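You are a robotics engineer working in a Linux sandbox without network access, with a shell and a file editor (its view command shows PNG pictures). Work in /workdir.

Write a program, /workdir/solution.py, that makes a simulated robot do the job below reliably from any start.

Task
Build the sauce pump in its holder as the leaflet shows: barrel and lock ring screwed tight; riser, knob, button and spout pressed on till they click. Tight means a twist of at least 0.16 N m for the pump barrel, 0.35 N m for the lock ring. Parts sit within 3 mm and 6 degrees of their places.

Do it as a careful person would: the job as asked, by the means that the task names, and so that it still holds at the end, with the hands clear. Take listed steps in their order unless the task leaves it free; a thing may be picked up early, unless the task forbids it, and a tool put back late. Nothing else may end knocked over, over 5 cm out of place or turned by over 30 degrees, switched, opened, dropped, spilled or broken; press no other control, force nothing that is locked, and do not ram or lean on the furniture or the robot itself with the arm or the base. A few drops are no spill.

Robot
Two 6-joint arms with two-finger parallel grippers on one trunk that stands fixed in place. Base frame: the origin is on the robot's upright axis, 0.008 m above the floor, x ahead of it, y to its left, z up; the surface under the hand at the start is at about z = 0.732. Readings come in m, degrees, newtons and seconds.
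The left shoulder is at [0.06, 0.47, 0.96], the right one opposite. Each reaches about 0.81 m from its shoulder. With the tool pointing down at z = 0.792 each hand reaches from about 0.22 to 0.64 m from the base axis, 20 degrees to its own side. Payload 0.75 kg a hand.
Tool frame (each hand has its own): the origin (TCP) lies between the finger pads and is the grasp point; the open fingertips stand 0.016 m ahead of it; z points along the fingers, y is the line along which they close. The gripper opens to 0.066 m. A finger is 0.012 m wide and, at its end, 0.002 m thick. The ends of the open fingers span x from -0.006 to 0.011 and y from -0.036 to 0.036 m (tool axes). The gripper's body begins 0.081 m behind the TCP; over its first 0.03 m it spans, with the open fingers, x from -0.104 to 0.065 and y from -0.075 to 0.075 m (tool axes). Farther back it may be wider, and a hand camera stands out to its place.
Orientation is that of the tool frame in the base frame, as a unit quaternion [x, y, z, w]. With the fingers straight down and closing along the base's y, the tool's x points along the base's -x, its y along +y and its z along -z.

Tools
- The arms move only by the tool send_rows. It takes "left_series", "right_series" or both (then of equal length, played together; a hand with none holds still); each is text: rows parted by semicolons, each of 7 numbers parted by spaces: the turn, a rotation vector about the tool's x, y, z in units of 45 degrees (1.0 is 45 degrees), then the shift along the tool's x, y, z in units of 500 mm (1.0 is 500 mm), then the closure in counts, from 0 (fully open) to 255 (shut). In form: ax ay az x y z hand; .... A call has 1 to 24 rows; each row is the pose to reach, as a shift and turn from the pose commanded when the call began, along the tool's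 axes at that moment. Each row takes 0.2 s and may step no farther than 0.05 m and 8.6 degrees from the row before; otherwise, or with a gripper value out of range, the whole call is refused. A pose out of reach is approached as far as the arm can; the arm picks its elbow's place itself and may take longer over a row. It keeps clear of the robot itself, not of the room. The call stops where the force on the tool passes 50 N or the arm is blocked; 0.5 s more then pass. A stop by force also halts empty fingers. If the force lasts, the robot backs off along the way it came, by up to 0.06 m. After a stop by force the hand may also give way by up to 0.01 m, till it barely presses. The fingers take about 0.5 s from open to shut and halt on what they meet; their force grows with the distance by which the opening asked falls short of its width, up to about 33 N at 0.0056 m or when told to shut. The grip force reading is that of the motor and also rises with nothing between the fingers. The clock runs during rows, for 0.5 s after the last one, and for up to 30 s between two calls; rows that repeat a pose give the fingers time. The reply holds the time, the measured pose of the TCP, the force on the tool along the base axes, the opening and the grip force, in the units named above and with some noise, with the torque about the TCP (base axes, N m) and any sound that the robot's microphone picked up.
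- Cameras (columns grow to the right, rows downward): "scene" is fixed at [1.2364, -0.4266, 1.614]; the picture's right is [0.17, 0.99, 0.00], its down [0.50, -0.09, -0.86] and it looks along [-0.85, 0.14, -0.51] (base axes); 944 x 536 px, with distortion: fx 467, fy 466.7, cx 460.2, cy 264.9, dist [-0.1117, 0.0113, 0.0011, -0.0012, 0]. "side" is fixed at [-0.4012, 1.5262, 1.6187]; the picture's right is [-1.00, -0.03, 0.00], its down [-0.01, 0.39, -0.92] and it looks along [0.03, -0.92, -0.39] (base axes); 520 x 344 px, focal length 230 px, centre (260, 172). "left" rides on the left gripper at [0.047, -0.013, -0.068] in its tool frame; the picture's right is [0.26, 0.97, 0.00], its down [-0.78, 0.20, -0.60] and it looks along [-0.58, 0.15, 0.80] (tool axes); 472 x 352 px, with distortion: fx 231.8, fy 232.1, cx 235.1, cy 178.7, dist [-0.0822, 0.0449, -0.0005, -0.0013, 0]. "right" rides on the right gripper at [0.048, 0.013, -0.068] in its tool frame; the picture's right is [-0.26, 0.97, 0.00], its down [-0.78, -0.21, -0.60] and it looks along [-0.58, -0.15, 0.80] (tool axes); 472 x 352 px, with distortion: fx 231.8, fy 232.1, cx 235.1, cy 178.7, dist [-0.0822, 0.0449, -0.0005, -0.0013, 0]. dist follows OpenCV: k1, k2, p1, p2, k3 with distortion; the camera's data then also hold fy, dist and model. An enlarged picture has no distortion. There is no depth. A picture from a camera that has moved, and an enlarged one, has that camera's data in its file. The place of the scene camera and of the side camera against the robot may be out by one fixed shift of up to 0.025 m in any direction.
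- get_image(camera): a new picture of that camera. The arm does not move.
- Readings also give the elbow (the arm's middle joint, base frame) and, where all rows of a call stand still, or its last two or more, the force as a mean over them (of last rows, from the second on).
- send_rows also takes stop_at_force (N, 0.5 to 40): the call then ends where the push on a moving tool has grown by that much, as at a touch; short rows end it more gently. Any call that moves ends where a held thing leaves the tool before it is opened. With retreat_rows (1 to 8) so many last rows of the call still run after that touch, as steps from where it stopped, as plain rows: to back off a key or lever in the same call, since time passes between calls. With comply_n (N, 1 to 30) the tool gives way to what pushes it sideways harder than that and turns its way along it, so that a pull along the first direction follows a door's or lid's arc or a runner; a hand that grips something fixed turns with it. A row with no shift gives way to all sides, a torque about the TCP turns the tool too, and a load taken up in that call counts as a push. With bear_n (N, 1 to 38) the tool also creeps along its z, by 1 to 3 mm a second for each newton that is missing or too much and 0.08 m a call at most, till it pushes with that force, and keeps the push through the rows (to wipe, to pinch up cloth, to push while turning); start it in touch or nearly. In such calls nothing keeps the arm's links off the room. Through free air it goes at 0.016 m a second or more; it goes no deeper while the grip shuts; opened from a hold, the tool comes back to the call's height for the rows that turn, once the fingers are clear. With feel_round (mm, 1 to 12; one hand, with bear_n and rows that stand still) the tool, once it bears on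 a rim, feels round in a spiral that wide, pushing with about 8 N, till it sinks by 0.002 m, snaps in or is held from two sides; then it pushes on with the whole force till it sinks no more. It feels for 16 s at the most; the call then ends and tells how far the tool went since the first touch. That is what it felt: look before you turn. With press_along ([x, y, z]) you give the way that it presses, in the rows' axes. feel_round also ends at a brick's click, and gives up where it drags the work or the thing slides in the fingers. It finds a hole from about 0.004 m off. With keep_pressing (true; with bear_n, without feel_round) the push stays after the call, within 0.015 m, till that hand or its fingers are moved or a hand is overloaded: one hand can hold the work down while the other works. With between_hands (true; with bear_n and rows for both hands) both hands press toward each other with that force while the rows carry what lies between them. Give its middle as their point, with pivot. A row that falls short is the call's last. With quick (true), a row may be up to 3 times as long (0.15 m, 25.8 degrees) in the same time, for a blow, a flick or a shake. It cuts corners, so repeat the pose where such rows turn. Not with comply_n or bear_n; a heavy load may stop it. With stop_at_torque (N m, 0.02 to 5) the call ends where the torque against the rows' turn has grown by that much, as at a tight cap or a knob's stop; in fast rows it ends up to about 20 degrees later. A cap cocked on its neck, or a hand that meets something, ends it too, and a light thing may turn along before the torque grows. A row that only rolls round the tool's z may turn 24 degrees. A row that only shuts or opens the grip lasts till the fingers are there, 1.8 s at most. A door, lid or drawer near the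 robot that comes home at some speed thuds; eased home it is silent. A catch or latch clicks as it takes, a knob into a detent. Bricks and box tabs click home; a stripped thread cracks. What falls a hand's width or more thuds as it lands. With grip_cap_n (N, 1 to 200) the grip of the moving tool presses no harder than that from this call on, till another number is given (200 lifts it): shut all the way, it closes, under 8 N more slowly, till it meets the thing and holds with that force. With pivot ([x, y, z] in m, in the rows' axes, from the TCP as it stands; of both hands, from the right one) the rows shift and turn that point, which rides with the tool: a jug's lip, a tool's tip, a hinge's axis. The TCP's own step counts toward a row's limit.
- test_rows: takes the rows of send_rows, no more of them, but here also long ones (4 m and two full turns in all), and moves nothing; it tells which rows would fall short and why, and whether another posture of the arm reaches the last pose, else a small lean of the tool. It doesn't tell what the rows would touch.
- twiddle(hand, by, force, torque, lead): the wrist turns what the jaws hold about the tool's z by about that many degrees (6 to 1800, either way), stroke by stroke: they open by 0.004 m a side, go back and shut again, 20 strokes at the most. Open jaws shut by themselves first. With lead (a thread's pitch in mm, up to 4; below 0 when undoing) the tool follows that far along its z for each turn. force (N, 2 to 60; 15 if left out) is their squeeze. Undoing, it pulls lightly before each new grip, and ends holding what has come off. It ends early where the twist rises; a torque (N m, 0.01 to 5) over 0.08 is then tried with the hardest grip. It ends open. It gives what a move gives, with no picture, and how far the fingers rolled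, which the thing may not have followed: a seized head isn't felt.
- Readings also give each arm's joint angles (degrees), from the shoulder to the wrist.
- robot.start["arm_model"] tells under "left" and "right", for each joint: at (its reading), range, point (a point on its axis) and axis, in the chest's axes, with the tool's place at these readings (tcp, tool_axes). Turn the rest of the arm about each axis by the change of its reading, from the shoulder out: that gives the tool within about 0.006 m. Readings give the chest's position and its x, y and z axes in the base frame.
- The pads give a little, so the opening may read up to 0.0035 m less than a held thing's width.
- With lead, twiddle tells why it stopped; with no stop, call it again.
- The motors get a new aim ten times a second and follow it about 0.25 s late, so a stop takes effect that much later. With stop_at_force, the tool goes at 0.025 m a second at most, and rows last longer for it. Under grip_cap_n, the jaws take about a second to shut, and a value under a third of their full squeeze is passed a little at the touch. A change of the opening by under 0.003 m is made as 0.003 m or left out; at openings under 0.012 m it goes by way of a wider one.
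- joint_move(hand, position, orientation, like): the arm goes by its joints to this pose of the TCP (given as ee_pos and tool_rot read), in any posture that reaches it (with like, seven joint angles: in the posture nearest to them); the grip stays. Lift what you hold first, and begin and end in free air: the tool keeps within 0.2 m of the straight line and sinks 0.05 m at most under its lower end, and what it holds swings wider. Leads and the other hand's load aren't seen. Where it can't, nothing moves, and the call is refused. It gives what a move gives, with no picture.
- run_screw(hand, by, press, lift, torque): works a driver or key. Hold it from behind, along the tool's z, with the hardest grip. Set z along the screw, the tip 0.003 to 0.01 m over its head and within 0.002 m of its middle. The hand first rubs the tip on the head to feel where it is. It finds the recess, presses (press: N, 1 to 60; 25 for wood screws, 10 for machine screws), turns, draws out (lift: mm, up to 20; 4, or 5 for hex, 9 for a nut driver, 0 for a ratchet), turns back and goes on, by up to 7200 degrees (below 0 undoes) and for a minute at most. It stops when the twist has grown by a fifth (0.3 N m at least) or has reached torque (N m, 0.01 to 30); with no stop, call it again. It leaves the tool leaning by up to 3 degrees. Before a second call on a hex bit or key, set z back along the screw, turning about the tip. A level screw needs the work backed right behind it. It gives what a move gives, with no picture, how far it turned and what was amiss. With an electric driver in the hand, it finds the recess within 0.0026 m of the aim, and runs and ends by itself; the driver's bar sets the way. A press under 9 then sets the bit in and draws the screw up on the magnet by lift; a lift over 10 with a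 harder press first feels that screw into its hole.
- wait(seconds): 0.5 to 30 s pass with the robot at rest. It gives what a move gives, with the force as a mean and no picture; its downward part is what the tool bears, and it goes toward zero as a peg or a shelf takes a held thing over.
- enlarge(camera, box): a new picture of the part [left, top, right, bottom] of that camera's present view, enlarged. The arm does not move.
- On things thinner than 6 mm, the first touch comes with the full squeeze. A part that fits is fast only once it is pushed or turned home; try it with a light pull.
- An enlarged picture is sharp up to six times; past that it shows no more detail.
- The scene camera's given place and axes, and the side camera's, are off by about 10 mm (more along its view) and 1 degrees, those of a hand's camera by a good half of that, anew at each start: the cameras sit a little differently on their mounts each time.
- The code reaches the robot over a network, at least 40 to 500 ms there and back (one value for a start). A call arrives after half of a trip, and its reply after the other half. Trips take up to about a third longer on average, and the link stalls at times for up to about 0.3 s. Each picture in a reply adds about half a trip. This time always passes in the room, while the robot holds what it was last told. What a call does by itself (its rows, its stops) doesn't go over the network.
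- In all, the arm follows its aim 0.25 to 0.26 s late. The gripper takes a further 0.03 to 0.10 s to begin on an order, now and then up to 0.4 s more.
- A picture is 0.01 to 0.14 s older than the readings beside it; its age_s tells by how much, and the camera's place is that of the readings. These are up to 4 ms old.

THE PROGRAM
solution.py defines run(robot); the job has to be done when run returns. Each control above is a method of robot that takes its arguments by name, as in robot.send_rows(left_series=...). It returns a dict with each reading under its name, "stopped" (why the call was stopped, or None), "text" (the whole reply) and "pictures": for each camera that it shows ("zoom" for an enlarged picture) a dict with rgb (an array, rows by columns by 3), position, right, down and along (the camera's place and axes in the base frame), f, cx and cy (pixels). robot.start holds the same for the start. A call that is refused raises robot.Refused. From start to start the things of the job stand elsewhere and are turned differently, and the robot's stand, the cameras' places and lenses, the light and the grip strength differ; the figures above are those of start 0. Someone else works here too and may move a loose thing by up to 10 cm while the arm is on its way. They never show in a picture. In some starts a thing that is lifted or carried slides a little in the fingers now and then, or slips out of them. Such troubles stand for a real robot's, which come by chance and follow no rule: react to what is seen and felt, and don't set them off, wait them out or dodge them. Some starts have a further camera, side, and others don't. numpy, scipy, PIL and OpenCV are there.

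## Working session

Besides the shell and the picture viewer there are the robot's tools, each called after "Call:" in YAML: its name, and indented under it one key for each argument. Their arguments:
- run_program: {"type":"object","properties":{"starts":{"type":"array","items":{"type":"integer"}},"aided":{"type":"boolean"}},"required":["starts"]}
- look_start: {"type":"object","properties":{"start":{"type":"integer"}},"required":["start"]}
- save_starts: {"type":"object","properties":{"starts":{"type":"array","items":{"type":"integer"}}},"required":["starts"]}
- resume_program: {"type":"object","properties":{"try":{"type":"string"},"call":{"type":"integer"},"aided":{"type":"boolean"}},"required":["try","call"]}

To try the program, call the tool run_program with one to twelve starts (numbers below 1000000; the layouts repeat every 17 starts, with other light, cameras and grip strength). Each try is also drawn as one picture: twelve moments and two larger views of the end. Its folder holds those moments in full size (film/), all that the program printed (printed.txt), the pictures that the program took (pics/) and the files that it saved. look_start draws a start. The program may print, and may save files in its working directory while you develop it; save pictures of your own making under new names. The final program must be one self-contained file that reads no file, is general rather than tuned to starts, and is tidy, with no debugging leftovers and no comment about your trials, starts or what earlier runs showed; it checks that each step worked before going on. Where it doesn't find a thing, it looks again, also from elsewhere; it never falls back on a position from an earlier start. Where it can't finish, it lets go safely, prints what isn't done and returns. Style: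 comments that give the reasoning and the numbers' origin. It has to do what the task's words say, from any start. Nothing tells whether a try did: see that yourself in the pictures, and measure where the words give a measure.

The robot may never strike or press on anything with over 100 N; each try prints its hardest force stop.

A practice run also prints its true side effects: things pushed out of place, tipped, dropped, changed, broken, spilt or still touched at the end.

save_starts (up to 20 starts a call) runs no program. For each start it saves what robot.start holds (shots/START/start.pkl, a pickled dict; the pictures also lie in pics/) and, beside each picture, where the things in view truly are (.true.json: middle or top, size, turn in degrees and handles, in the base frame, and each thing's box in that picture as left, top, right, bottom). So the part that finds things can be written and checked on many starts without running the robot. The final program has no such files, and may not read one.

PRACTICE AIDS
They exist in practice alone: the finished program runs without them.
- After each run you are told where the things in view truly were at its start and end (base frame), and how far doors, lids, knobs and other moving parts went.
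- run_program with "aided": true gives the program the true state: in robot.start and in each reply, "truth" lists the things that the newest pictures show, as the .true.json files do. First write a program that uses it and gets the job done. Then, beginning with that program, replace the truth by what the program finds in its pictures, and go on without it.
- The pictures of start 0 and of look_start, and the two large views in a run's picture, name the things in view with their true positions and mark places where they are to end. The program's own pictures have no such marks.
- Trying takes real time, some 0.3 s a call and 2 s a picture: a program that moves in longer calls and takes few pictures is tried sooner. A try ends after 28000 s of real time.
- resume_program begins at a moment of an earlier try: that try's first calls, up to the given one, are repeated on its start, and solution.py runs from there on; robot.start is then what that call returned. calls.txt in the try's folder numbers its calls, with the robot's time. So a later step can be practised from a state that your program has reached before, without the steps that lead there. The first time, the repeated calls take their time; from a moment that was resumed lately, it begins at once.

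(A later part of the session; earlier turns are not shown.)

```bash
cd /workdir && cat src/n_build.py
```

```text
# ---------------------------------------------------------------- building the pump

class Step:
    """How a part goes into the pump, in millimetres in the pump's frame.

    Its foot passes the first rim at the height mouth and ends at seat; the landmark is the part that shows where.
    It is let go short above the seat: there its thread begins, or the fingers can follow no farther.
    Below the height rubs its seal grips the rod.
    """

    def __init__(self, kind, landmark, x, mouth, seat, short=0, opening=12, snaps=False, torque=0.0, rubs=0):
        self.kind, self.landmark, self.snaps, self.torque = kind, landmark, snaps, torque
        self.seat = pose(position=np.array([x, 0, seat]) * MM)
        self.depth, self.short, self.opening = (mouth - seat - short) * MM, short * MM, opening * MM
        self.rubbing, self.thread = (rubs - seat) * MM, self.short if torque else 0

    def goal(self, pump):
        return Stop(shifted(pump.place @ self.seat, self.short * UP), 0, self.depth + 22 * MM, self.opening)

    def holds(self, pump, thing):
        """Whether a part sits at this place, or on its thread, as closely as the cameras can tell."""
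        place = shifted(pump.place @ self.seat, self.thread * UP)
        found = self.kind.like(thing.place, place)
        shift = apply(found, thing.shape.middle) - apply(place, thing.shape.middle)
        return length(shift[:2]) < 5 * MM and abs(shift[2]) < 4 * MM and distance(place, found)[1] < 6


# The order is the leaflet's.
STEPS = (Step(BLOCK, HOLDER, 0, 18, 5),
         Step(BALL, BLOCK, 0, 39, 17, short=17, opening=5),
         Step(BALL, BLOCK, SPAN, 39, 17, short=22, opening=5),
         Step(BARREL, BLOCK, 0, 39, 27, short=4, opening=24, torque=0.16),
         Step(RISER, BLOCK, SPAN, 39, 27, opening=20, snaps=True),
         Step(SPRING, BARREL, 0, 128, 27, short=76, opening=6),
         Step(PISTON, BARREL, 0, 128, 72),
         Step(GUIDE, BARREL, 0, 178, 118, rubs=163),
         Step(LID, GUIDE, 0, 178, 112),
         Step(LOCK_RING, GUIDE, 0, 178, 115, short=6, torque=0.35),
         Step(RING, LOCK_RING, 0, 178, 142),
         Step(RING, LOCK_RING, 0, 178, 151),
         Step(KNOB, RING, 0, 178, 167, snaps=True),
         Step(BUTTON, KNOB, 0, 190, 185, snaps=True),
         Step(SPOUT, RISER, SPAN, 136, 119, snaps=True))
PITCH = 2 * MM
HOLD_DOWN = 12  # newtons that keep the loose valve block in its holder while a thread is turned
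PRESSES = range(8, 45, 6)  # newtons; a push fit takes up to about 32
PRESSING_HEIGHT = {RISER: 109 * MM, KNOB: 18 * MM, BUTTON: 15 * MM, SPOUT: 32 * MM}
TURNING_HEIGHT = {BARREL: 86 * MM, LOCK_RING: 21 * MM}  # where the TCP sets the pads on the part's widest ring


class Pump:
    """The parts mounted so far. They move as one, as the valve block has some play in the holder."""

    def __init__(self, bench):
        if not any(thing.kind is HOLDER for thing in bench.things):
            bench.things.append(find_again(bench, HOLDER))
        self.holder = holder = next(thing for thing in bench.things if thing.kind is HOLDER)
        self.parts = []
        self.place = pose(rot_z(bearing(holder.place[:3, 0])), holder.place[:3, 3])

    def part(self, kind):
        return [thing for thing in (self.holder, *self.parts) if thing.kind is kind][-1]

    def move(self, change):
        self.place = change @ self.place
        for thing in self.parts:
            thing.place = change @ thing.place


def peek(bench, thing, marks):
    """Take a close-up of these points of a thing, moving the hand aside just so far that its load does not hide them."""
    arm, points, choices = bench.working, bench.obstacles(), []
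    room = bench.clearance(arm, arm.q, points).clip(max=SAFE) - 5 * MM
    for reach, heading in [(0, 0), *itertools.product((0.02, 0.04, 0.06, 0.09, 0.12), range(0, 360, 30))]:
        q, fine = arm.solve(shifted(arm.tool, rot_z(heading) @ [reach, 0, 0]))
        if not reach or fine and np.all(bench.clearance(arm, q, points) > room):
            view = View(arm.lens, arm, q - arm.offset)
            hiders = view.hiders + bench.hiders(thing, bench.held) + [(bench.held.shape, view.tool @ bench.grip)]
            hidden = [shape.hides(apply(inverse(place), marks), apply(inverse(place), view.eye)) for shape, place in hiders]
            shown = (view.contains(view.project(marks), 8) & ~np.any(hidden, axis=0)).mean()
            again = any(length(view.eye - other.eye) < 15 * MM for other in thing.views)
            choices.append((shown - 4 * reach - 0.05 * strain(q) - 0.5 * again, q, shown, reach))
    _, q, shown, reach = max(choices, key=itemgetter(0))
    log(" peek", round(shown, 2), reach)
    arm.follow(arm.arc(arm.q, q, 15 * MM))
    bench.held.place = arm.tool @ bench.grip
    thing.views.append(arm.close_up(marks, 1.5))


def locate_mouth(bench, pump, step):
    """Measure the pump's place from the posture that will mount the part, so that the arm's own errors cancel."""
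    landmark, mouth = pump.part(step.landmark), apply(pump.place @ step.seat, (step.short + step.depth) * UP)
    away = np.linalg.norm((landmark.skin - mouth) * [1, 1, 3], axis=1)
    marks, landmark.views = landmark.skin[away < away.min() + 15 * MM], []
    for _ in range(3):
        peek(bench, landmark, marks[::len(marks) // 40 + 1])
        turn = 0.7 if landmark.kind.symmetry == "none" else 0.001
        place, share = fit(landmark.shape, landmark.place, landmark.views[-1:], (1.5, 1.5, 0.7, 0.001, 0.001, turn),
                           hiders=bench.hiders(landmark))
        log(" mouth", round(share, 2), (place[:3, 3] - landmark.place[:3, 3]) / MM)
        if share > FOUND:
            change = place @ inverse(landmark.place)
            pump.move(change)
            landmark.place = place
            return change
    raise Trouble(f"the {step.landmark.name} does not show where it should")


def snap_home(bench, place):
    """Press the held part ever harder until it is heard to snap in, or slides in the fingers."""
    for force in PRESSES:
        if bench.working.snaps or glide(bench, place, [height_over(bench, place) - 1 * MM] * 3, force) < -5 * MM:
            break
    trace()


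def press(bench, step, thing):
    """Press a part home with the tips of the shut fingers."""
    top, points, choices = apply(thing.place, PRESSING_HEIGHT[thing.kind] * UP), bench.obstacles(thing), []
    tip = np.array([PAD_X, 0, TIP_Z])
    for arm, lean, heading in itertools.product(bench.arms, range(0, 46, 5), SPINS):
        tool = tool_pose(top, heading, lean) @ pose(position=-tip)
        q, fine = arm.solve([tool, shifted(tool, 25 * MM * UP)])
        if fine.all() and elbow_room(points, tool, 0, 0) > 2 * MM:
            choices.append(((lean / 25) ** 2 + strain(q).max(), arm, tool))
    if not choices:
        raise Trouble("no hand can press it")
    _, arm, tool = min(choices, key=itemgetter(0))
    bench.travel(arm, arm.postures(shifted(tool, 25 * MM * UP)), 0)
    arm.settle(shifted(tool, 7 * MM * UP), -UP, 1.2 * MM, tip)
    arm.snaps = 0
    for force in (0, 2, 4, *PRESSES):
        if not arm.snaps and length((arm.tool - tool)[:2, 3]) < 5 * MM:
            arm.bear([shifted(tool, (arm.tool[2, 3] - tool[2, 3] - (2 if force < 8 else 1) * MM) * UP)] * 3, force, tip)
            log(" press", force, miss(arm, tool), arm.force, extra(arm))
    arm.bear([arm.tool] * 2, 0)
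    arm.move(shifted(tool, 25 * MM * UP), 8 * MM)
    if not arm.snaps:
        print(f"The {thing.kind.name} was pressed on firmly, but no click was heard.")


def insert(bench, pump, step, thing):
    """Bring a part over its place, lower it in and let go. Returns whether it was heard to snap in."""
    place = bring(bench, thing, step.goal(pump))
    arm = bench.working
    place = locate_mouth(bench, pump, step) @ place
    arm.move(shifted(place, (step.depth + 18 * MM) * UP) @ inverse(bench.grip), 12 * MM)
    arm.settle(shifted(place, (step.depth + 4 * MM) * UP) @ inverse(bench.grip), -UP, 0.8 * MM, bench.grip[:3, 3])
    arm.snaps = 0
    try:
        # Heights are known to 2 mm or so. Apart from the button's, no rim is under 7 mm above a part's place.
        lowest, home = (1 if step.short > step.thread else -4) * MM, min(4.5 * MM, 0.6 * step.depth)
        place = feed(bench, place, lowest, home, step.rubbing)
        if step.snaps:
            snap_home(bench, place)
    except Lost:
        raise
    except Trouble:
        trace()
        # A part that grips the rod is left there, as it would draw the piston out.
        height = height_over(bench, place)
        if not (arm.snaps or height < step.rubbing):
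            arm.bear([shifted(place, each * UP) @ inverse(bench.grip)
                      for each in np.linspace(height, step.depth + 18 * MM, 14)], 0)
            raise
    log(" release", true(thing.kind.name))
    let_go(bench, step.opening)
    return arm.snaps > 0


def confirm(bench, pump, step, thing):
    """Look whether a part that was let go has come to its place: from where the hand is, then from elsewhere."""
    expected = thing.kind.like(shifted(pump.place @ step.seat, step.thread * UP))
    for slant in (None, 5, 35):
        thing.place = expected
        if slant:
            bench.look(thing, slant)
        else:
            bench.snap(bench.working, thing)
        share = bench.measure(thing, (1.5, 1.5, 1.5, 2, 2, 2), 1)
        log(" after", round(share, 2), fmt(inverse(expected) @ thing.place), true(thing.kind.name))
        if share > FOUND and step.holds(pump, thing):
            return
    raise Lost("it does not show at its place")


def longest_stroke(bench, thing):
    """The arm and its poses, 4 degrees apart, that turn a mounted part farthest clockwise.

    An upright hand only rolls its wrist. Where the arms are too short for that, a leaning hand circles the part.
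    """
    points, centre, best = bench.obstacles(thing), apply(thing.place, TURNING_HEIGHT[thing.kind] * UP), (0, None, None)
    for arm, lean, roll in itertools.product(bench.arms, range(0, 41, 5), (0, 180)):
        tools = np.array([tool_pose(centre, -heading, lean, roll) for heading in range(0, 720, 4)])
        q, fine = arm.solve([tools, drawn_back(tools, 22 * MM)])
        good = fine.all(0) & (strain(q).max(0) < 1.2)
        good[1:] &= np.abs(np.diff(q[0], axis=0)).max(1) < 0.3
        for run in np.split(np.arange(len(tools)), np.nonzero(~good)[0]):
            run = run[1:73]
            merit = len(run) * np.exp(-lean / 30 - strain(q[0, run]).sum() / (len(run) + 1))
            if merit > best[0] and all(elbow_room(points, tool, FULL_GAP, FULL_GAP) > 0 for tool in tools[run[::4]]):
                best = merit, arm, tools[run]
    if best[1] is None:
        raise Trouble("no hand can turn it")
    return best[1:]


def turn(arm, first, span, left, torque):
    """Turn the gripped part by up to span degrees. Returns how far it went and whether it is tight.

    The twist is read between short calls, as a stop on torque misses a thread that is tight from the outset.
    The calls get shorter still when few degrees of the thread are left.
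    """
    # The joints' friction shows in the reading, the more so the more the hand leans.
    friction = 0.1 + 0.35 * length(first[:2, 2])
    start, width, angle, firm = shifted(first, (arm.tool[2, 3] - first[2, 3]) * UP), arm.gap, 0, 0
    arm.bear([start] * 2, HOLD_DOWN)
    while angle < span and firm < 2:
        step = 1 if arm.moment[2] > friction + 0.15 else np.clip(left - angle - 20, 4, 32)
        angles = np.linspace(angle, min(angle + step, span), int(step / 4) + 2)[1:]
        tools = [shifted(turned(start, rot_z(-each), start[:3, 3]), -PITCH * each / 360 * UP) for each in angles]
        arm.bear(tools, HOLD_DOWN)
        angle, firm = angles[-1], firm + 1 if arm.moment[2] > torque + friction + 0.12 else 0
        _tr.append(f"{angle:.0f}:{arm.moment[2]:.2f}/{arm.force[2]:.0f}/{distance(arm.tool, tools[-1])[1]:.1f}/{distance(arm.tool, tools[-1])[0] / MM:.1f}{extra(arm)}")
        if abs(arm.gap - width) > 2 * MM or length((arm.tool - tools[-1])[:2, 3]) > 4 * MM:
            break
    trace()
    arm.bear([arm.tool] * 2, 0)
    return angle, firm >= 2


def screw(bench, step, thing):
    """Turn a part that stands on its thread until it is tight, stroke by stroke."""
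    arm, tools = longest_stroke(bench, thing)
    log(" stroke", arm.name, len(tools) * 4, "lean", round(angle_between(tools[0][:3, 2], -UP)), np.degrees(arm.solve(tools[[0, -1]])[0]).round().tolist())
    left = 360 * step.thread / PITCH
    bench.travel(arm, arm.postures(drawn_back(tools[0], 45 * MM)), FULL_GAP)
    while left > -720:
        first = shifted(tools[0], (PITCH * max(left, 0) / 360 - step.thread) * UP)
        arm.settle(first, first[:3, 2], 1.5 * MM)
        arm.set_gap(0)
        angle, tight = turn(arm, first, 4 * len(tools) - 4, left, step.torque)
        left -= angle
        arm.set_gap(FULL_GAP)
        arm.move(drawn_back(arm.tool, (45 if tight else 22) * MM), 8 * MM)
        if tight:
            log(" tight", left, true(thing.kind.name))
            return
        arm.follow(arm.postures(drawn_back(tools[:int(angle / 4) + 1:2][::-1], 22 * MM)))
    raise Trouble("it does not get tight")


def in_the_way(bench, ghost, thing):
    """Whether a part lies where these points of the pump will be, or will be hard to take once they are there."""
    away = cKDTree(ghost).query(thing.skin)[0].min()
    # The fingers that set the valve block down come to just above the holder's wall, which a ball hardly tops.
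    if away < (6 if thing.kind is BALL else 25) * MM or away > 0.25:
        return away < 0.25
    points, now, later = bench.obstacles(thing), np.inf, np.inf
    for hold in sorted(picks(bench, thing), key=lambda hold: hold.cost):
        if hold.cost < later:
            cost = hold.cost + crowding(points, hold)
            now, later = min(now, cost), min(later, cost + crowding(ghost, hold))
    return later > now + STOPOVER


def find_on_pump(bench, pump, step):
    """A part that sits anywhere on its way into the pump, or None."""
    for height in np.arange(step.thread, step.short + step.depth + 10 * MM, 20 * MM):
        merit, thing = examine(bench, step.kind, [shifted(pump.place @ step.seat, (height + more * MM) * UP) for more in (0, -7, 7)])
        if merit > FOUND:
            return thing
    return None


def persist(bench, pump, step, thing, action):
    """Carry out an action on a part. If it goes wrong, start over, and first find the part unless it is still held."""
    for tries_left in reversed(range(7)):
        try:
            return action(bench, pump, step, thing)
        except Trouble as trouble:
            print(f"{thing.kind.name}: {trouble}")
            log("TROUBLE", trouble, true(thing.kind.name), extra(bench.working))
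            ghost = Thing(step.kind, bench.working.tool @ bench.grip if bench.held else thing.place)
            if isinstance(trouble, Lost) or not bench.held:
                free_hand(bench)
            if not tries_left:
                raise
        if not bench.held:
            bench.things.remove(thing)
            over_pump = length((ghost.middle - apply(pump.place @ step.seat, thing.shape.middle))[:2]) < 20 * MM
            bench.ghosts = [ghost] * over_pump
            found = over_pump and find_on_pump(bench, pump, step) or find_again(bench, step.kind, thing.middle, ghost.middle)
            thing.place, thing.views, bench.ghosts = found.place, found.views, []
            bench.things.append(thing)
            log("found", thing.middle, true(thing.kind.name))


def set_aside(bench, pump, step, thing):
    bring(bench, thing, step.goal(pump), aside=True)


def set_in(bench, pump, step, thing):
    """Get a part to its place. Returns whether it was heard to snap in."""
    if not bench.held and step.holds(pump, thing):
        return False
    snapped = insert(bench, pump, step, thing)
    confirm(bench, pump, step, thing)
    return snapped


def fasten(bench, pump, step, thing):
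    """Screw or press on a part that is in place. It is not taken off again, as the valve block would come along."""
    for tries_left in reversed(range(3)):
        thing.place = shifted(pump.place @ step.seat, step.thread * UP)
        try:
            return (screw if step.torque else press)(bench, step, thing)
        except Trouble as trouble:
            print(f"{thing.kind.name}: {trouble}")
            log("TROUBLE", trouble, true(thing.kind.name), extra(bench.working))
            free_hand(bench)
            if not tries_left:
                raise
        check_pump(bench, pump)


def check_pump(bench, pump):
    """Look whether the valve block still sits in its holder."""
    block = pump.part(BLOCK)
    bench.look(block, 45)
    place, share = fit(block.shape, block.place, block.views[-1:], (2, 2, 1, 1, 1, 1), hiders=bench.hiders(block))
    if share < FOUND or BLOCK.apart(place, block.place) > 6 * MM:
        raise Trouble("the valve block has left its holder")


def carry_out(bench, pump, step):
    """One step of the leaflet, after moving the later parts that it would cover up."""
    def loose(kind):
        return [thing for thing in bench.things if thing.kind is kind and thing not in pump.parts]

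    if step.kind in (BLOCK, BARREL, RISER, LID):
        ghost = apply(pump.place @ step.seat, step.kind.shape.skin)
        for later in STEPS[STEPS.index(step) + 1:]:
            for thing in loose(later.kind):
                if in_the_way(bench, ghost, thing):
                    log("ASIDE", thing.kind.name)
                    persist(bench, pump, later, thing, set_aside)
    if not loose(step.kind):
        bench.things.append(find_again(bench, step.kind))
    thing = loose(step.kind)[0]
    snapped = persist(bench, pump, step, thing, set_in)
    if step.torque or step.snaps and not snapped:
        fasten(bench, pump, step, thing)
    thing.place = pump.place @ step.seat
    pump.parts.append(thing)


def withdraw(bench):
    """Put down what is still held, and take the hands clear."""
    for _ in range(3):
        if bench.held:
            points = bench.obstacles()
            choices = [hold for stop in free_stops(bench, bench.held) + [Stop(bench.origin, 5 * STOPOVER)] for hold in puts(bench, stop)]
            if choices:
                put_down(bench, min(choices, key=lambda hold: hold.cost + crowding(points, hold)))
    if bench.working:
        bench.travel(bench.working, PARKED)


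def run(robot):
    bench, steps = Bench(robot), list(STEPS)
    try:
        take_stock(bench)
        pump = Pump(bench)
        while steps:
            carry_out(bench, pump, steps[0])
            del steps[0]
    except (Trouble, robot.Refused) as trouble:
        print(f"Stopped: {trouble}. Not done:", ", ".join(step.kind.name for step in steps))
    try:
        withdraw(bench)
    except (Trouble, robot.Refused) as trouble:
        print(f"The hands are not back at rest: {trouble}")
```

```bash
cd /workdir && cat src/f_parts.py src/g_gripper.py src/h_fit.py
```

```text
# ---------------------------------------------------------------- the parts
# Measured in close-ups. Each part's frame is at its foot, z up as it sits in the pump. The pump's own frame is the
# holder's: on the table under the barrel, x toward the riser.

SPAN = 66  # from the barrel's axis to the riser's
EGG = ((0, 0, 10), (SPAN, 0, 0))


def bore(radius, top, *floors, x=0):
    """A round cavity, open above; floors are (radius, height) from the deepest up."""
    steps = [corner for (r, z), (_, above) in zip(floors, floors[1:]) for corner in ((r, z), (r, above))]
    return Swept([(0, floors[0][1]), *steps, floors[-1], (radius, top), (radius, top + 2), (0, top + 2)], at=(x, 0, 0))


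Bulk = namedtuple("Bulk", "centre mass")


class Kind:
    """A kind of thing. symmetry is "none", "round", "reversible" (round, with like ends) or "ball"."""

    def __init__(self, name, colour, symmetry, shape, usual=(0,), count=1):
        self.name, self.colour, self.symmetry, self.shape = name, colour, symmetry, shape
        self.usual, self.count = usual, count

    def apart(self, a, b):
        """How far the thing moves between two poses, leaving out turns that do not show."""
        arm = self.shape.radius * (self.symmetry != "ball")
        marks = self.shape.middle + arm * np.array([[0, 0, 1], [0, 0, -1], [self.symmetry == "none", 0, 0]])
        return np.linalg.norm(apply(a, marks) - apply(b, marks), axis=1).max()

    def like(self, place, other=None):
        """The same pose, turned as near to another as its symmetry allows; by default so that its y lies level."""
        if self.symmetry == "none":
            return place
        axis = place[:3, 2]
        if other is None:
            axis = UP if self.symmetry == "ball" else -axis if self.symmetry == "reversible" and axis[2] < 0 else axis
            rotation = rot_z(bearing(axis)) @ rot_y(angle_between(axis, UP))
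        elif self.symmetry == "ball":
            rotation = other[:3, :3]
        else:
            rotation = Rotation.align_vectors(axis, other[:3, 2])[0].as_matrix() @ other[:3, :3]
        return pose(rotation, apply(place, self.shape.middle) - rotation @ self.shape.middle)

    def usual_rests(self):
        return [rest for rest in self.rests if any(abs(angle_between(rest[:3, 2], UP) - tilt) < 6 for tilt in self.usual)]

    @cached_property
    def bulk(self):
        """Its centre of mass and its mass in kg, if it is of steel or of plastic."""
        low, high = self.shape.points.min(0), self.shape.points.max(0)
        cloud = np.random.default_rng(0).uniform(low, high, (20000, 3))
        inside = self.shape.depth(cloud) < 0
        return Bulk(cloud[inside].mean(0), inside.mean() * np.prod(high - low) * (7900 if self.colour == "steel" else 1300))

    def leanings(self, rest):
        """Poses on the edge of its foot from which it safely falls back into this rest."""
        def tipped(heading, tilt):
            place = turned(rest, rot_z(heading) @ rot_y(tilt) @ rot_z(-heading), apply(rest, self.bulk.centre))
            return shifted(place, -apply(place, self.shape.points)[:, 2].min() * UP)

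        found = []
        for heading in bearing(rest[:3, 0] if abs(rest[2, 0]) < 0.7 else rest[:3, 2]) + np.arange(0, 360, 90):
            rises = np.diff([apply(tipped(heading, tilt), self.bulk.centre)[2] for tilt in range(3, 49, 3)]) > 0.02 * MM
            tilt = 0.55 * (3 + 3 * np.argmin([*rises, False]))
            found += [tipped(heading, tilt)] if tilt > 12 else []
        return found

    @cached_property
    def rests(self):
        """Its poses on a level top, middle over the origin: upright, and where else its centre of mass lies low."""
        chance, points = np.random.default_rng(0), self.shape.points
        if self.symmetry == "none":
            ups = unit(np.vstack([np.unique(-ConvexHull(points).equations[:, :3].round(2), axis=0),
                                  chance.normal(size=(1500, 3))]))
        else:
            last = {"round": 180, "reversible": 90, "ball": 0}[self.symmetry]
            ups = np.array([[np.sin(a), 0, np.cos(a)] for a in np.radians(range(last + 1))])
        heights = ups @ self.bulk.centre - (ups @ points.T).min(1)
        steady = np.where(ups @ ups.T > np.cos(np.radians(14)), heights, 1).argmin(1) == np.arange(len(ups))
        rests = []
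        for up in [UP, *ups[steady & (heights < 2.5 * heights.min()) & (ups[:, 2] < 0.95)]]:
            rotation = Rotation.align_vectors(UP, up)[0].as_matrix()
            rests.append(pose(rotation, -np.r_[(rotation @ self.shape.middle)[:2], (points @ up).min()]))
        return rests


HOLDER = Kind("holder", "black", "none", Shape(
    Swept([(0, 0), (0.01, 0), (0.01, 5), (0, 5)], rectangle(177, 118.5), at=(27.7, 0, 0)),
    Swept([(18.8, 5), (29.3, 5), (29.3, 18), (18.8, 18)], EGG),
    *[Swept([(0, 5), (4, 5), (4, 7.5), (0, 7.5)], at=(x, y, 0)) for x in (-53.5, 109) for y in (-51, 51)]))
BOARD = Kind("drying board", "blue", "none", Shape(
    Swept([(0, 0), (0.01, 0), (0.01, 8), (0, 8)], rectangle(208, 88)),
    *[Swept([(0, 8), (7.7, 8), (7.7, 22), (0, 22)], at=(x, 0, 0)) for x in (-75, -15)],
    *[Swept([(5.2, 8), (8.6, 8), (8.6, 13), (5.2, 13)], at=(75, y, 0)) for y in (-22, 22)]))
LEAFLET = Kind("leaflet", "white", "none", Shape(
    Swept([(0, -4), (0.01, -4), (0.01, 0), (0, 0)], rectangle(297, 420), at=(69, 0, 134), rotation=rot_y(-62))))
DISH = Kind("dish", "white", "none", Shape(
    Swept([(0, 0), (4, 0), (8, 14), (5, 14), (2, 3), (0, 3)], rectangle(214, 84))), count=2)
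# A recipe card stands behind the dishes, where the cameras get no full view. Its corner of the table is kept clear.
RECIPE_CORNER = Kind("recipe card", None, "none", Shape(Hull(list(itertools.product((190, 450), (-450, -130), (0, 280))))))
BLOCK = Kind("valve block", "white", "none", Shape(
    Swept([(0, 0), (17.9, 0), (17.9, 34), (0, 34)], EGG),
    cavities=[bore(22.8, 34, (8.7, 12), (22.8, 18.3)), bore(12.8, 34, (8.7, 12), (12.8, 18.3), x=SPAN)]))
BALL = Kind("valve ball", "steel", "ball", Shape(Wire([(0, 0, 8)], 8)), count=2)
BARREL = Kind("pump barrel", "steel", "round", Shape(Swept(
    [(17.8, 0), (21.5, 0), (21.5, 9.1), (21.5, 76), (26.7, 76), (26.7, 85.5), (21.3, 85.5), (21.3, 101), (17.8, 101)]
)), usual=(90,))
RISER = Kind("riser pipe", "steel", "round", Shape(Swept(
    [(8.7, 0), (11.9, 0), (11.9, 79.2), (15.8, 79.2), (15.8, 85), (11.9, 85), (11.9, 92), (8.9, 92), (8.9, 108),
     (7.7, 109), (5.9, 109), (5.9, 82), (8.7, 82)])), usual=(90,))
SPRING = Kind("return spring", "steel", "reversible", Shape(Swept([(14.2, 0), (16.7, 4), (16.7, 42), (14.2, 42)])))
SPRING_ENVELOPE = Shape(Swept([(0, 0), (16.9, 0), (16.9, 44), (0, 44)]))
PISTON = Kind("piston", "white", "round", Shape(Swept(
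    [(0, 0), (13, 0), (13, 2.5), (17.4, 2.5), (17.4, 7.5), (17.4, 10.4), (17.4, 16), (4.5, 16), (4.5, 95), (3.2, 95),
     (3.2, 105), (2.2, 106), (0, 106)])))
GUIDE = Kind("rod guide", "yellow", "round", Shape(Swept(
    [(5.1, 0), (17, 0), (17, 10.3), (20.9, 10.3), (20.9, 13.8), (11, 13.8), (11, 23.6), (10.6, 24), (5.9, 24),
     (5.1, 23.2)])))
LID = Kind("pump lid", "steel", "none", Shape(
    Swept([(0, 0), (74.8, 0), (74.8, 14), (71.9, 14), (71.9, 2), (0, 2)], at=(22, 0, 0)),
    cavities=[bore(22.8, 2, (22.8, -2)), bore(13, 2, (13, -2), x=SPAN)]))
LOCK_RING = Kind("lock ring", "black", "round", Shape(Swept(
    [(22, 0), (28.2, 0), (28.2, 18.8), (27.2, 19), (27.2, 22), (13, 22), (12.2, 21.2), (12.2, 18), (22, 18)])))
RING = Kind("portion ring", "green", "reversible", Shape(Swept(
    [(5, 0.8), (5.9, 0), (12, 0.3), (12, 8.7), (5.9, 9), (5, 8.2)])), count=2)
KNOB = Kind("pump knob", "black", "round", Shape(Swept(
    [(0, 10), (3.5, 10), (3.5, 0), (10.8, 0), (10.8, 11.2), (21, 15), (21, 17.7), (21, 22.6), (20.5, 23), (14.2, 23),
     (13.4, 22.2), (13.4, 18), (0, 18)])))
BUTTON = Kind("colour button", "red", "round", Shape(Swept(
    [(0, 0), (12.3, 0), (12.9, 0.8), (12.9, 12.4), (10.4, 15), (0, 15)])))
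SPOUT = Kind("spout", "steel", "none", Shape(
    Swept([(0, 18), (9.3, 18), (9.3, 1.7), (10.8, 0), (13.4, 0), (13.4, 18), (13.4, 28.1), (9.4, 32.1), (0, 32.1)]),
    Wire([(12, 0, 25.3), (39.7, 0, 27.9), (43.4, 0, 27.6), (46.4, 0, 25.9), (48.6, 0, 22.8), (52, 0, 15.4)], 4.4),
    cavities=[Swept([(0, -6), (7.4, -6), (4.5, 0), (0, 0)], at=(52, 0, 15.4), rotation=rot_y(-25))]), usual=(90, 180))
PARTS = (BLOCK, BALL, BARREL, RISER, SPRING, PISTON, GUIDE, LID, LOCK_RING, RING, KNOB, BUTTON, SPOUT)
CARRIERS = (HOLDER, BOARD, LID, RING)  # other things may lie on these


# ---------------------------------------------------------------- the gripper
# Measured in pictures that one hand took of the other. Sections are (z, x from, x to, y from, y to) in tool axes.

def lofted(*sections):
    return Hull([(x, y, z) for z, *spans in sections for x in spans[:2] for y in spans[2:]])


FINGER_SECTIONS = ((16, -2.3, 8.3, 0, 2), (-35, -24, 21, 3.5, 22), (-50, -30, 29, 5, 25), (-75, -28, 20, 5, 25))
FINGERS = {side: Shape(lofted(*[(z, x0, x1, side * y0, side * y1) for z, x0, x1, y0, y1 in FINGER_SECTIONS]))
           for side in (1, -1)}
HAND_BODY = Shape(lofted((-75, -42, 28, -75, 75), (-110, -42, 28, -75, 75)),
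                  lofted((-70, 28, 66, -25, 25), (-96, 28, 66, -25, 25)),
                  lofted((-93, -108, -100, -23, 23), (-115, -120, -42, -23, 23), (-141, -85, -42, -23, 23)),
                  lofted(*[(z, -45, front, -35, 35) for z, front in ((-110, 30), (-150, 34), (-190, 37), (-230, 40))]))


def fingers_at(tool, gap):
    return [(shape, tool @ pose(position=[0, side * gap / 2, 0])) for side, shape in FINGERS.items()]


# ---------------------------------------------------------------- fitting shapes to pictures

def edge_field(rgb, blur=0.7):
    """Per pixel the colour gradient as a vector of doubled angle, so that both senses of an edge count alike."""
    # The root evens out the contrast on black and on white parts.
    shades = cv2.GaussianBlur(np.sqrt(rgb.astype(np.float32) + 4), (0, 0), blur)
    gx, gy = (cv2.Sobel(shades, cv2.CV_32F, dx, 1 - dx, scale=1 / 8) for dx in (1, 0))
    field = np.dstack([(gx * gx - gy * gy).sum(-1), (2 * gx * gy).sum(-1)])
    return field / np.sqrt(np.hypot(field[..., :1], field[..., 1:]) + 1e-9)


def busy_outlines(field, pixel):
    """The edge field of the patches in which edges crowd. It outlines a spring, whose own edges are mostly glints."""
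    def disc(width):
        return cv2.getStructuringElement(cv2.MORPH_ELLIPSE, (int(width / pixel) | 1,) * 2)

    strength = np.hypot(field[..., 0], field[..., 1])
    busy = cv2.morphologyEx(cv2.GaussianBlur(strength / (strength + 0.5), (0, 0), 1), cv2.MORPH_CLOSE, disc(1.2 * MM))
    return edge_field(np.dstack([256 * cv2.morphologyEx(busy, cv2.MORPH_OPEN, disc(4 * MM)) ** 2] * 3), 1.5)


def sample(image, pixels):
    """Values of an image at an array of rows by columns by 2 pixels."""
    return cv2.remap(image, pixels.astype(np.float32), None, cv2.INTER_LINEAR)


class Sighting:
    """The lines of a shape that one view should show, and how their pixels move when the shape moves."""

    def __init__(self, view, shape, place, moves, hiders):
        self.view = view
        eye = apply(inverse(place), view.eye)
        self.pixel = length(eye - shape.middle) / view.focal[0]
        points, tangents = shape.lines(eye, max(shape.radius / 25, 2.5 * self.pixel))
        keep = np.nonzero(view.contains(view.project(apply(place, points)), 4))[0]
        for other, its_place in [(shape, place), *view.hiders, *hiders]:
            back = inverse(its_place)
            keep = keep[~other.hides(apply(back @ place, points[keep]), apply(back, view.eye))]
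        self.points, self.tangents = points[keep], tangents[keep]
        self.follow(place, moves)

    def follow(self, place, moves):
        view, points = self.view, apply(place, self.points)
        self.pixels = view.project(points)
        ahead = unit(view.project(points + 0.1 * MM * self.tangents @ place[:3, :3].T) - self.pixels)
        self.across = np.c_[-ahead[:, 1], ahead[:, 0]]
        self.doubled = np.c_[self.across[:, 0] ** 2 - self.across[:, 1] ** 2, 2 * self.across.prod(1)]
        self.slopes = np.stack([view.project(apply(move, points)) - self.pixels for move in moves], -1) * 100

    def support(self, changes, blur):
        """For each change of pose, how well the lines then lie on edges, give or take blur (metres)."""
        field = self.view.edges
        strength = np.hypot(field[..., :1], field[..., 1:])
        field = cv2.GaussianBlur(field / (strength + 0.3), (0, 0), max(blur / self.pixel, 0.5))
        every = slice(None, None, len(self.points) // 150 + 1)
        pixels = self.pixels[every] + np.einsum("pak,ck->cpa", self.slopes[every], changes)
        return (sample(field, pixels) * self.doubled[every]).sum(-1).mean(-1)

    def edges_near(self, reach):
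        """Edges met across each line within reach (pixels): their offsets and how sure each is (0 to 1)."""
        offsets = np.arange(-reach - 3, reach + 3.1, 0.75)
        field = sample(self.view.edges, self.pixels[:, None] + offsets[:, None] * self.across[:, None])
        along = (field * self.doubled[:, None]).sum(-1)
        strength = np.maximum(along - 1.2 * np.sqrt(np.maximum((field ** 2).sum(-1) - along ** 2, 0)), 0)
        before, here, after = strength[:, :-2], strength[:, 1:-1], strength[:, 2:]
        # Sharpening leaves weak echoes beside each strong edge.
        strongest = cv2.dilate(here, np.ones((1, 9)))
        sure = (here > before) * (here >= after) * here ** 2 / (here ** 2 + 0.15 * strongest ** 2 + 0.012)
        shift = 0.375 * (after - before) / np.maximum(2 * here - before - after, 1e-6)
        return offsets[1:-1] + np.clip(shift, -0.4, 0.4), sure


def fit(shape, place, views, spread, frame=None, hiders=(), search=True):
    """The pose near place that best lays the shape's lines on the views' edges, and the share of lines met.

    spread says how far off place may be along (mm) and about (degrees) the axes of frame.
    """
    frame = pose(position=apply(place, shape.middle)) if frame is None else frame
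    spread = np.r_[np.array(spread[:3]) * MM, np.radians(spread[3:])]

    def moved(change):
        return frame @ pose(rot(change[3:] * spread[3:]), change[:3] * spread[:3]) @ inverse(frame)

    def look(change):
        seen = [Sighting(view, shape, moved(change) @ place, moves, hiders) for view in views]
        return [sighting for sighting in seen if len(sighting.points) >= 8]

    moves, change = [moved(0.01 * step) for step in np.eye(6)], np.zeros(6)
    sightings = look(change)
    if not sightings:
        return place, 0.0
    width = max(spread[:3].max(), spread[3:].max() * shape.radius)
    if search:
        # Random poses, drawn ever closer round the best ones so far.
        chance, best = np.random.default_rng(0), np.zeros((1, 6))
        for scale in (1, 0.4, 0.16):
            changes = best[chance.integers(len(best), size=1200)] + scale * chance.normal(size=(1200, 6))
            support = sum(sighting.support(changes, 0.2 * scale * width) for sighting in sightings)
            best = changes[np.argsort(-support * np.exp(-0.01 * (changes ** 2).sum(1)))[:8]]
        change, width = best[0], 0.25 * width
        sightings = look(change) or sightings
    # The cameras' places are known to a millimetre only, so each view but the last may shift by about that much.
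    state = np.r_[change, np.zeros(2 * len(sightings))]
    for tolerance in (width, width / 2, width / 4, 0, 0, 0, 0):
        information, pull, met = np.eye(len(state)), -state, []
        for k, sighting in enumerate(sightings):
            own, play = np.r_[:6, 6 + 2 * k, 7 + 2 * k], (sighting is not sightings[-1]) * 0.7 * MM / sighting.pixel
            sighting.follow(moved(state[:6]) @ place, moves)
            sighting.pixels += play * state[own[6:]]
            # The shapes are measured to about 0.2 mm.
            sigma = max(max(tolerance, 0.25 * MM) / sighting.pixel, 0.9)
            offsets, sure = sighting.edges_near(3 * sigma)
            chances = sure * np.exp(-0.5 * (offsets / sigma) ** 2)
            total = chances.sum(1)
            slopes = np.c_[np.einsum("pak,pa->pk", sighting.slopes, sighting.across), play * sighting.across]
            # Neighbouring points err alike, so a view counts as 40 measurements at the most.
            weight = min(1, 40 / len(total)) / sigma ** 2 / (total + 0.15)
            information[np.ix_(own, own)] += slopes.T @ (slopes * (weight * total)[:, None])
            pull[own] += slopes.T @ (weight * (chances * offsets).sum(1))
            met.append(chances.max(1))
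        state = state + 1.2 * np.linalg.solve(information, pull)
    return moved(state[:6]) @ place, float(np.concatenate(met).mean())
```

```bash
cd /workdir && cat src/i_find.py; cat tmp/balls.py; cat tmp/balls.log; ls -la tmp/balls_*
```

```text
# ---------------------------------------------------------------- finding things

def ramp(values, start, end):
    return np.clip((values - start) / (end - start), 0, 1)


def tint(colours, name, neutral):
    """How much a colour is of that name (0 to 1).

    Colours are logarithms of the ratio to the bare table's, so that grey things show the cast given as neutral.
    """
    light, cast = colours.mean(-1), colours[..., ::2] - colours[..., 1:2]
    if neutral is None:
        return np.ones_like(light)
    red, blue = np.moveaxis(cast - neutral, -1, 0)
    plain = ramp(np.hypot(red, blue) - length(neutral), 0.3, 0.1)
    grey = ramp((cast @ neutral + 0.001) / (neutral @ neutral + 0.002), 0.1, 0.6)
    return {"green": lambda: ramp(red + blue, -0.2, -0.45) * ramp(red, -0.02, -0.15),
            "yellow": lambda: ramp(cast[..., 1], 0, -0.15) * ramp(blue, -0.2, -0.35) * ramp(np.abs(red - 0.1), 0.35, 0.2),
            "red": lambda: ramp(red, 0.35, 0.55),
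            "blue": lambda: ramp(blue - red, 0.2, 0.4),
            "black": lambda: ramp(light, -0.15, -0.45) * plain,
            "white": lambda: ramp(light, -0.1, 0.2) * grey * plain,
            "steel": lambda: (0.25 + 0.75 * grey) * plain}[name]()


def seen_from_above(kind, rest, ceiling):
    """What shows from above: points and directions of the level lines, points of the faces and points just beside."""
    shape, back, chance = kind.shape, inverse(rest), np.random.default_rng(0)
    eyes = apply(back, [rot_z(way) @ rot_y(slant) @ UP for way, slant in ((0, 0), (40, 50), (130, 65), (220, 80), (310, 35))])
    # Glints on a steel tube run like its outlines as seen from the side.
    shiny = kind.colour == "steel" and abs(rest[2, 2]) < 0.5
    points, tangents = (np.vstack(column) for column in
                        zip(*[shape.lines(eye, shape.radius / 40) for eye in eyes[:5 if shiny else 1]]))
    shown = ~shape.hides(points, eyes[0])
    points, tangents = apply(rest, points[shown]), tangents[shown] @ rest[:3, :3].T
    keep = chance.permutation(np.nonzero((points[:, 2] < ceiling) & (np.abs(tangents[:, 2]) < (0.1 if shiny else 0.9)))[0])[:150]
    corners = apply(rest, shape.points)
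    columns = np.repeat(chance.uniform(corners.min(0) - 14 * MM, corners.max(0) + 14 * MM, (1500, 1, 3)), 58, axis=1)
    columns[..., 2] = np.linspace(ceiling, 1 * MM, 58)
    depths = shape.depth(apply(back, columns))
    faces = columns[np.arange(len(columns)), (depths < 0).argmax(1)][depths.min(1) < 0]
    # The holder is known by its black wall, not by its plate.
    faces = faces[faces[:, 2] > 10 * MM] if shape is HOLDER.shape else faces
    beside = columns[np.arange(len(columns)), depths.argmin(1)][np.abs(depths.min(1) - 10 * MM) < 4 * MM]
    return points[keep], np.arctan2(tangents[keep, 1], tangents[keep, 0]), faces[:48], beside[:48]


class Chart:
    """The table seen from above, merged from many views.

    Each view is laid on a stack of level planes. A thing's level edges fall together only on the plane at their own
    height, where they add up, while shadows, glints and edges at other heights blur away.
    """
    CELL, LAYER, LAYERS = 1.5 * MM, 4 * MM, 15
    CEILING = (LAYERS - 1) * LAYER

    def __init__(self, views, table, low, high):
        self.views, self.table, self.low = views, table, np.array(low)
        size = 8 * np.ceil((np.array(high) - low) / self.CELL / 8).astype(int)
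        self.edges = np.zeros((self.LAYERS, *size, 2), np.float32)
        self.colours = np.zeros((self.LAYERS, *size, 3), np.float32)
        self.seen = np.zeros((self.LAYERS, *size), np.float32)
        coarse = self.low + (np.stack(np.indices(size // 8), -1) * 8 + 3.5) * self.CELL
        for view in views:
            self.add(view, coarse)
        self.edges /= self.seen[..., None] + 0.3
        self.colours /= self.seen[..., None] + 1e-6
        self.colours = self.colours.astype(np.float16)
        self.sharp = self.edges.view(np.complex64)[..., 0]
        self.soft = np.empty_like(self.sharp)
        for layer, soft in zip(self.edges, self.soft):
            soft[:] = cv2.GaussianBlur(layer, (0, 0), 2.2).view(np.complex64)[..., 0]
            layer[:] = cv2.GaussianBlur(layer, (0, 0), 0.6)
        self.open = (self.seen[2] > 0.1).astype(np.float32)
        del self.seen

    def add(self, view, coarse):
        clear = view.clear().astype(np.float32)
        picture = np.dstack([view.rgb.astype(np.float32), clear])
        for layer in range(self.LAYERS):
            grid = np.dstack([coarse, np.full(coarse.shape[:2], self.table + layer * self.LAYER)])
            pixels, away = view.project(grid), np.linalg.norm(grid - view.eye, axis=-1)
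            # Steep, near views show a thing most as it looks from above.
            weight = np.clip(((view.eye[2] - grid[..., 2]) / away - 0.6) / 0.3, 0, 1) * np.minimum(0.3 / away, 1) ** 2
            rows, columns = np.nonzero(weight * view.contains(pixels, -10))
            if not len(rows):
                continue
            part = np.s_[rows.min():rows.max() + 1, columns.min():columns.max() + 1]
            cells = layer, *[slice(8 * span.start, 8 * span.stop) for span in part]
            pixels, weight = (cv2.resize(a[part].astype(np.float32), None, fx=8, fy=8) for a in (pixels, weight))
            flat = sample(picture, pixels)
            weight *= cv2.erode(flat[..., 3], np.ones((5, 5)), borderValue=0)
            if layer == 0:
                bare = np.median(flat[::4, ::4, :3][weight[::4, ::4] > 0], axis=0) if weight[::4, ::4].any() else None
            if bare is None:
                return
            field = edge_field(flat[..., :3])
            self.edges[cells] += field * (weight / (np.hypot(field[..., 0], field[..., 1]) + 0.35))[..., None]
            self.colours[cells] += np.log((flat[..., :3] + 8) / (bare + 8)) * weight[..., None]
            self.seen[cells] += weight

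    def best_views(self, point, count=4):
        """The views that show a point nearest and steepest, the best one last."""
        showing = [view for view in self.views if view.contains(view.project(point), 15) and not any(
            shape.hides(apply(inverse(place), [point]), apply(inverse(place), view.eye)) for shape, place in view.hiders)]
        return sorted(showing, key=lambda view: (view.eye[2] - point[2]) / length(view.eye - point) ** 2)[-count:]

    def cells(self, points):
        """Steps through the flattened stack that make up these offsets."""
        rows, columns = self.open.shape
        steps = np.round(points / [self.CELL, self.CELL, self.LAYER]).astype(int)
        return (steps[..., 2] * rows + steps[..., 0]) * columns + steps[..., 1]

    def erase(self, kind, place):
        """Take a known thing out, so that it passes for nothing else. What may lie on it still shows."""
        corners = (apply(place, kind.shape.points)[:, :2] - self.low) / self.CELL
        mask = cv2.fillConvexPoly(np.zeros(self.open.shape, np.uint8),
                                  cv2.convexHull(corners[:, ::-1].round().astype(np.int32)), 1)
        rows, columns = np.nonzero(cv2.dilate(mask, cv2.getStructuringElement(cv2.MORPH_ELLIPSE, (7, 7))))
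        carries = kind in CARRIERS
        self.open[rows, columns] = np.minimum(self.open[rows, columns], 0.6 * carries)
        if carries:
            lines = apply(place, kind.shape.lines(apply(inverse(place), place[:3, 3] + UP), self.CELL)[0])
            # On a plane above or below it, an edge is smeared by about a third of the difference in height.
            tree = cKDTree((lines - np.r_[self.low, self.table]) * [1, 1, 0.15])
            for layer in range(self.LAYERS):
                spots = np.c_[rows * self.CELL, columns * self.CELL, np.full(len(rows), 0.15 * layer * self.LAYER)]
                near = tree.query(spots, distance_upper_bound=5 * MM)[0]
                self.sharp[layer, rows, columns] *= near > 3 * MM
                self.soft[layer, rows, columns] *= near > 4.5 * MM

    def cast_of(self, kind, place):
        """The cast that a white or steel thing shows."""
        rest = shifted(place, -np.r_[place[:2, 3], self.table])
        faces = seen_from_above(kind, rest, self.CEILING)[2] + np.r_[place[:2, 3] - self.low, 0]
        colour = np.median(self.colours.reshape(-1, 3).take(self.cells(faces), axis=0, mode="clip"), axis=0)
        return (colour[::2] - colour[1]).astype(np.float32)

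    def match(self, edges, tints, pattern, spots, yaw, share=1):
        """How well a pattern, turned by yaw, fits at each of these spots (offsets from the chart's corner)."""
        points, angles, faces, beside = (column[:int(share * len(column)) + 1] for column in pattern)
        lines, inner, outer = (field.take(self.cells(spots)[:, None] + self.cells(marks @ rot_z(yaw).T), mode="clip")
                               for field, marks in ((edges, points), (tints, faces), (tints, beside)))
        lines = (lines @ np.exp(2j * (angles + np.radians(yaw))).astype(np.complex64)).real / len(angles)
        return (lines + 0.1) * (inner.mean(1) - 0.6 * outer.mean(1)).clip(0)

    def guesses(self, kind, rests, allowed, neutral, most=12):
        """The best poses for a kind, with their scores. allowed(points) tells where its middle may be."""
        tints = np.array([np.minimum(tint(layer.astype(np.float32), kind.colour, neutral), self.open)
                          for layer in self.colours], np.float32)
        grid = np.argwhere(self.open[::4, ::4]) * 4 * self.CELL
        grid = np.c_[grid, np.zeros(len(grid))]
        corner = np.r_[self.low, self.table]
        grid = grid[allowed(corner + grid)]
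        near = (np.argwhere(np.ones((7, 7, 3))) - [3, 3, 0]) * [self.CELL, self.CELL, self.LAYER]
        found = []
        for rest in rests if len(grid) else ():
            pattern = seen_from_above(kind, rest, self.CEILING)
            turns = kind.symmetry == "none" or abs(rest[2, 2]) < 0.99
            step = min(12, np.degrees(9 * MM / kind.shape.radius))
            yaws = np.arange(0, 360, step) if turns else [0]
            scores = np.array([self.match(self.soft, tints, pattern, grid, yaw, 0.33) for yaw in yaws])
            for _ in range(4 * most):
                i, j = np.unravel_index(scores.argmax(), scores.shape)
                if scores[i, j] <= 0:
                    break
                scores[np.ix_(np.abs(wrap(np.array(yaws) - yaws[i])) < 2.5 * step,
                              np.abs(grid - grid[j]).max(1) < 0.4 * kind.shape.radius + 4 * MM)] = 0
                fine = yaws[i] + step * np.array([-0.5, -0.25, 0, 0.25, 0.5] if turns else [0])
                close = np.array([self.match(self.sharp, tints, pattern, grid[j] + near, yaw) for yaw in fine])
                # Most things lie on the table itself rather than on the board or on the holder's plate.
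                close *= 1 - 15 * near[:, 2]
                a, b = np.unravel_index(close.argmax(), close.shape)
                found.append((close[a, b], pose(rot_z(fine[a]), corner + grid[j] + near[b]) @ rest))
        best = []
        for score, place in sorted(found, key=lambda entry: -entry[0]):
            if all(kind.apart(place, other) > 0.3 * kind.shape.radius + 4 * MM for _, other in best):
                best.append((score, place))
        return best[:most]

    def sparkles(self, neutral, allowed, most=8):
        """Guesses for a ball on the open table. Its outline hardly shows, but it is a small spot of high contrast."""
        colours = self.colours[2].astype(np.float32)
        contrast = np.linalg.norm(colours - cv2.GaussianBlur(colours, (0, 0), 2.5), axis=-1)
        radii = np.hypot(*np.mgrid[-12:13, -12:13]) * self.CELL
        disc, around = (mask / mask.sum() for mask in (radii <= 8 * MM, np.abs(radii - 15 * MM) <= 3 * MM))
        scores = (cv2.filter2D(contrast, -1, disc - 2 * around) * (self.open == 1)
                  * cv2.filter2D(tint(colours, "steel", neutral), -1, disc))
        cells = np.argwhere((scores == cv2.dilate(scores, np.ones((11, 11)))) & (scores > 0))
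        spots = np.c_[self.low + cells * self.CELL, np.full(len(cells), self.table)]
        found = [(2 * scores[tuple(cell)], pose(position=spot)) for cell, spot in zip(cells, spots) if allowed(spot[None])]
        return sorted(found, key=lambda entry: -entry[0])[:most]
import sys; sys.path.insert(0,'/workdir/dev')
from replay import *; import numpy as np
for run in sys.argv[1:]:
    out=[]
    def patch(G,R):
        old=G['Bench'].measure
        def measure(self,thing,spread,count=2):
            share=old(self,thing,spread,count)
            if thing.kind is G['BALL']:
                true=any(np.linalg.norm(x['centre']-thing.middle)<.008 for x in R.latest if 'ball' in x['name']); crops=[]
                for v in thing.views[-count:]:
                    c=v.project(thing.middle); r=.008*v.focal[0]/((thing.middle-v.eye)@v.place[:3,2])
                    g=np.stack(np.meshgrid(*[np.linspace(-1.5,1.5,96)]*2),-1)*r+c; crops.append(G['sample'](v.rgb,g))
                out.append((run,R.calls,true,share,crops))
            return share
        G['Bench'].measure=measure
    m=re.search(r'\[(\d+)\] (STEP 3|END)',open(f'runs/044_start{run}/log.txt').read())
    replay('044_start'+run,[int(m[1])],patch,0); pickle.dump(out,open(f'tmp/balls_{run}.pkl','wb'))
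-rw-r--r-- 1 agent agent 110916 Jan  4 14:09 tmp/balls_40.pkl
-rw-r--r-- 1 agent agent 498689 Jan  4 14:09 tmp/balls_41.pkl
-rw-r--r-- 1 agent agent 166307 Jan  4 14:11 tmp/balls_42.pkl
-rw-r--r-- 1 agent agent 166307 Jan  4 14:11 tmp/balls_43.pkl
-rw-r--r-- 1 agent agent      5 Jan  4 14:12 tmp/balls_44.pkl
-rw-r--r-- 1 agent agent 277107 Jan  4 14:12 tmp/balls_45.pkl
-rw-r--r-- 1 agent agent 221707 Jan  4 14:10 tmp/balls_46.pkl
-rw-r--r-- 1 agent agent 332498 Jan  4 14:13 tmp/balls_47.pkl
-rw-r--r-- 1 agent agent 387898 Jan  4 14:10 tmp/balls_48.pkl
-rw-r--r-- 1 agent agent 277107 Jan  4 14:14 tmp/balls_53.pkl
-rw-r--r-- 1 agent agent 277107 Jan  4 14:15 tmp/balls_55.pkl
```

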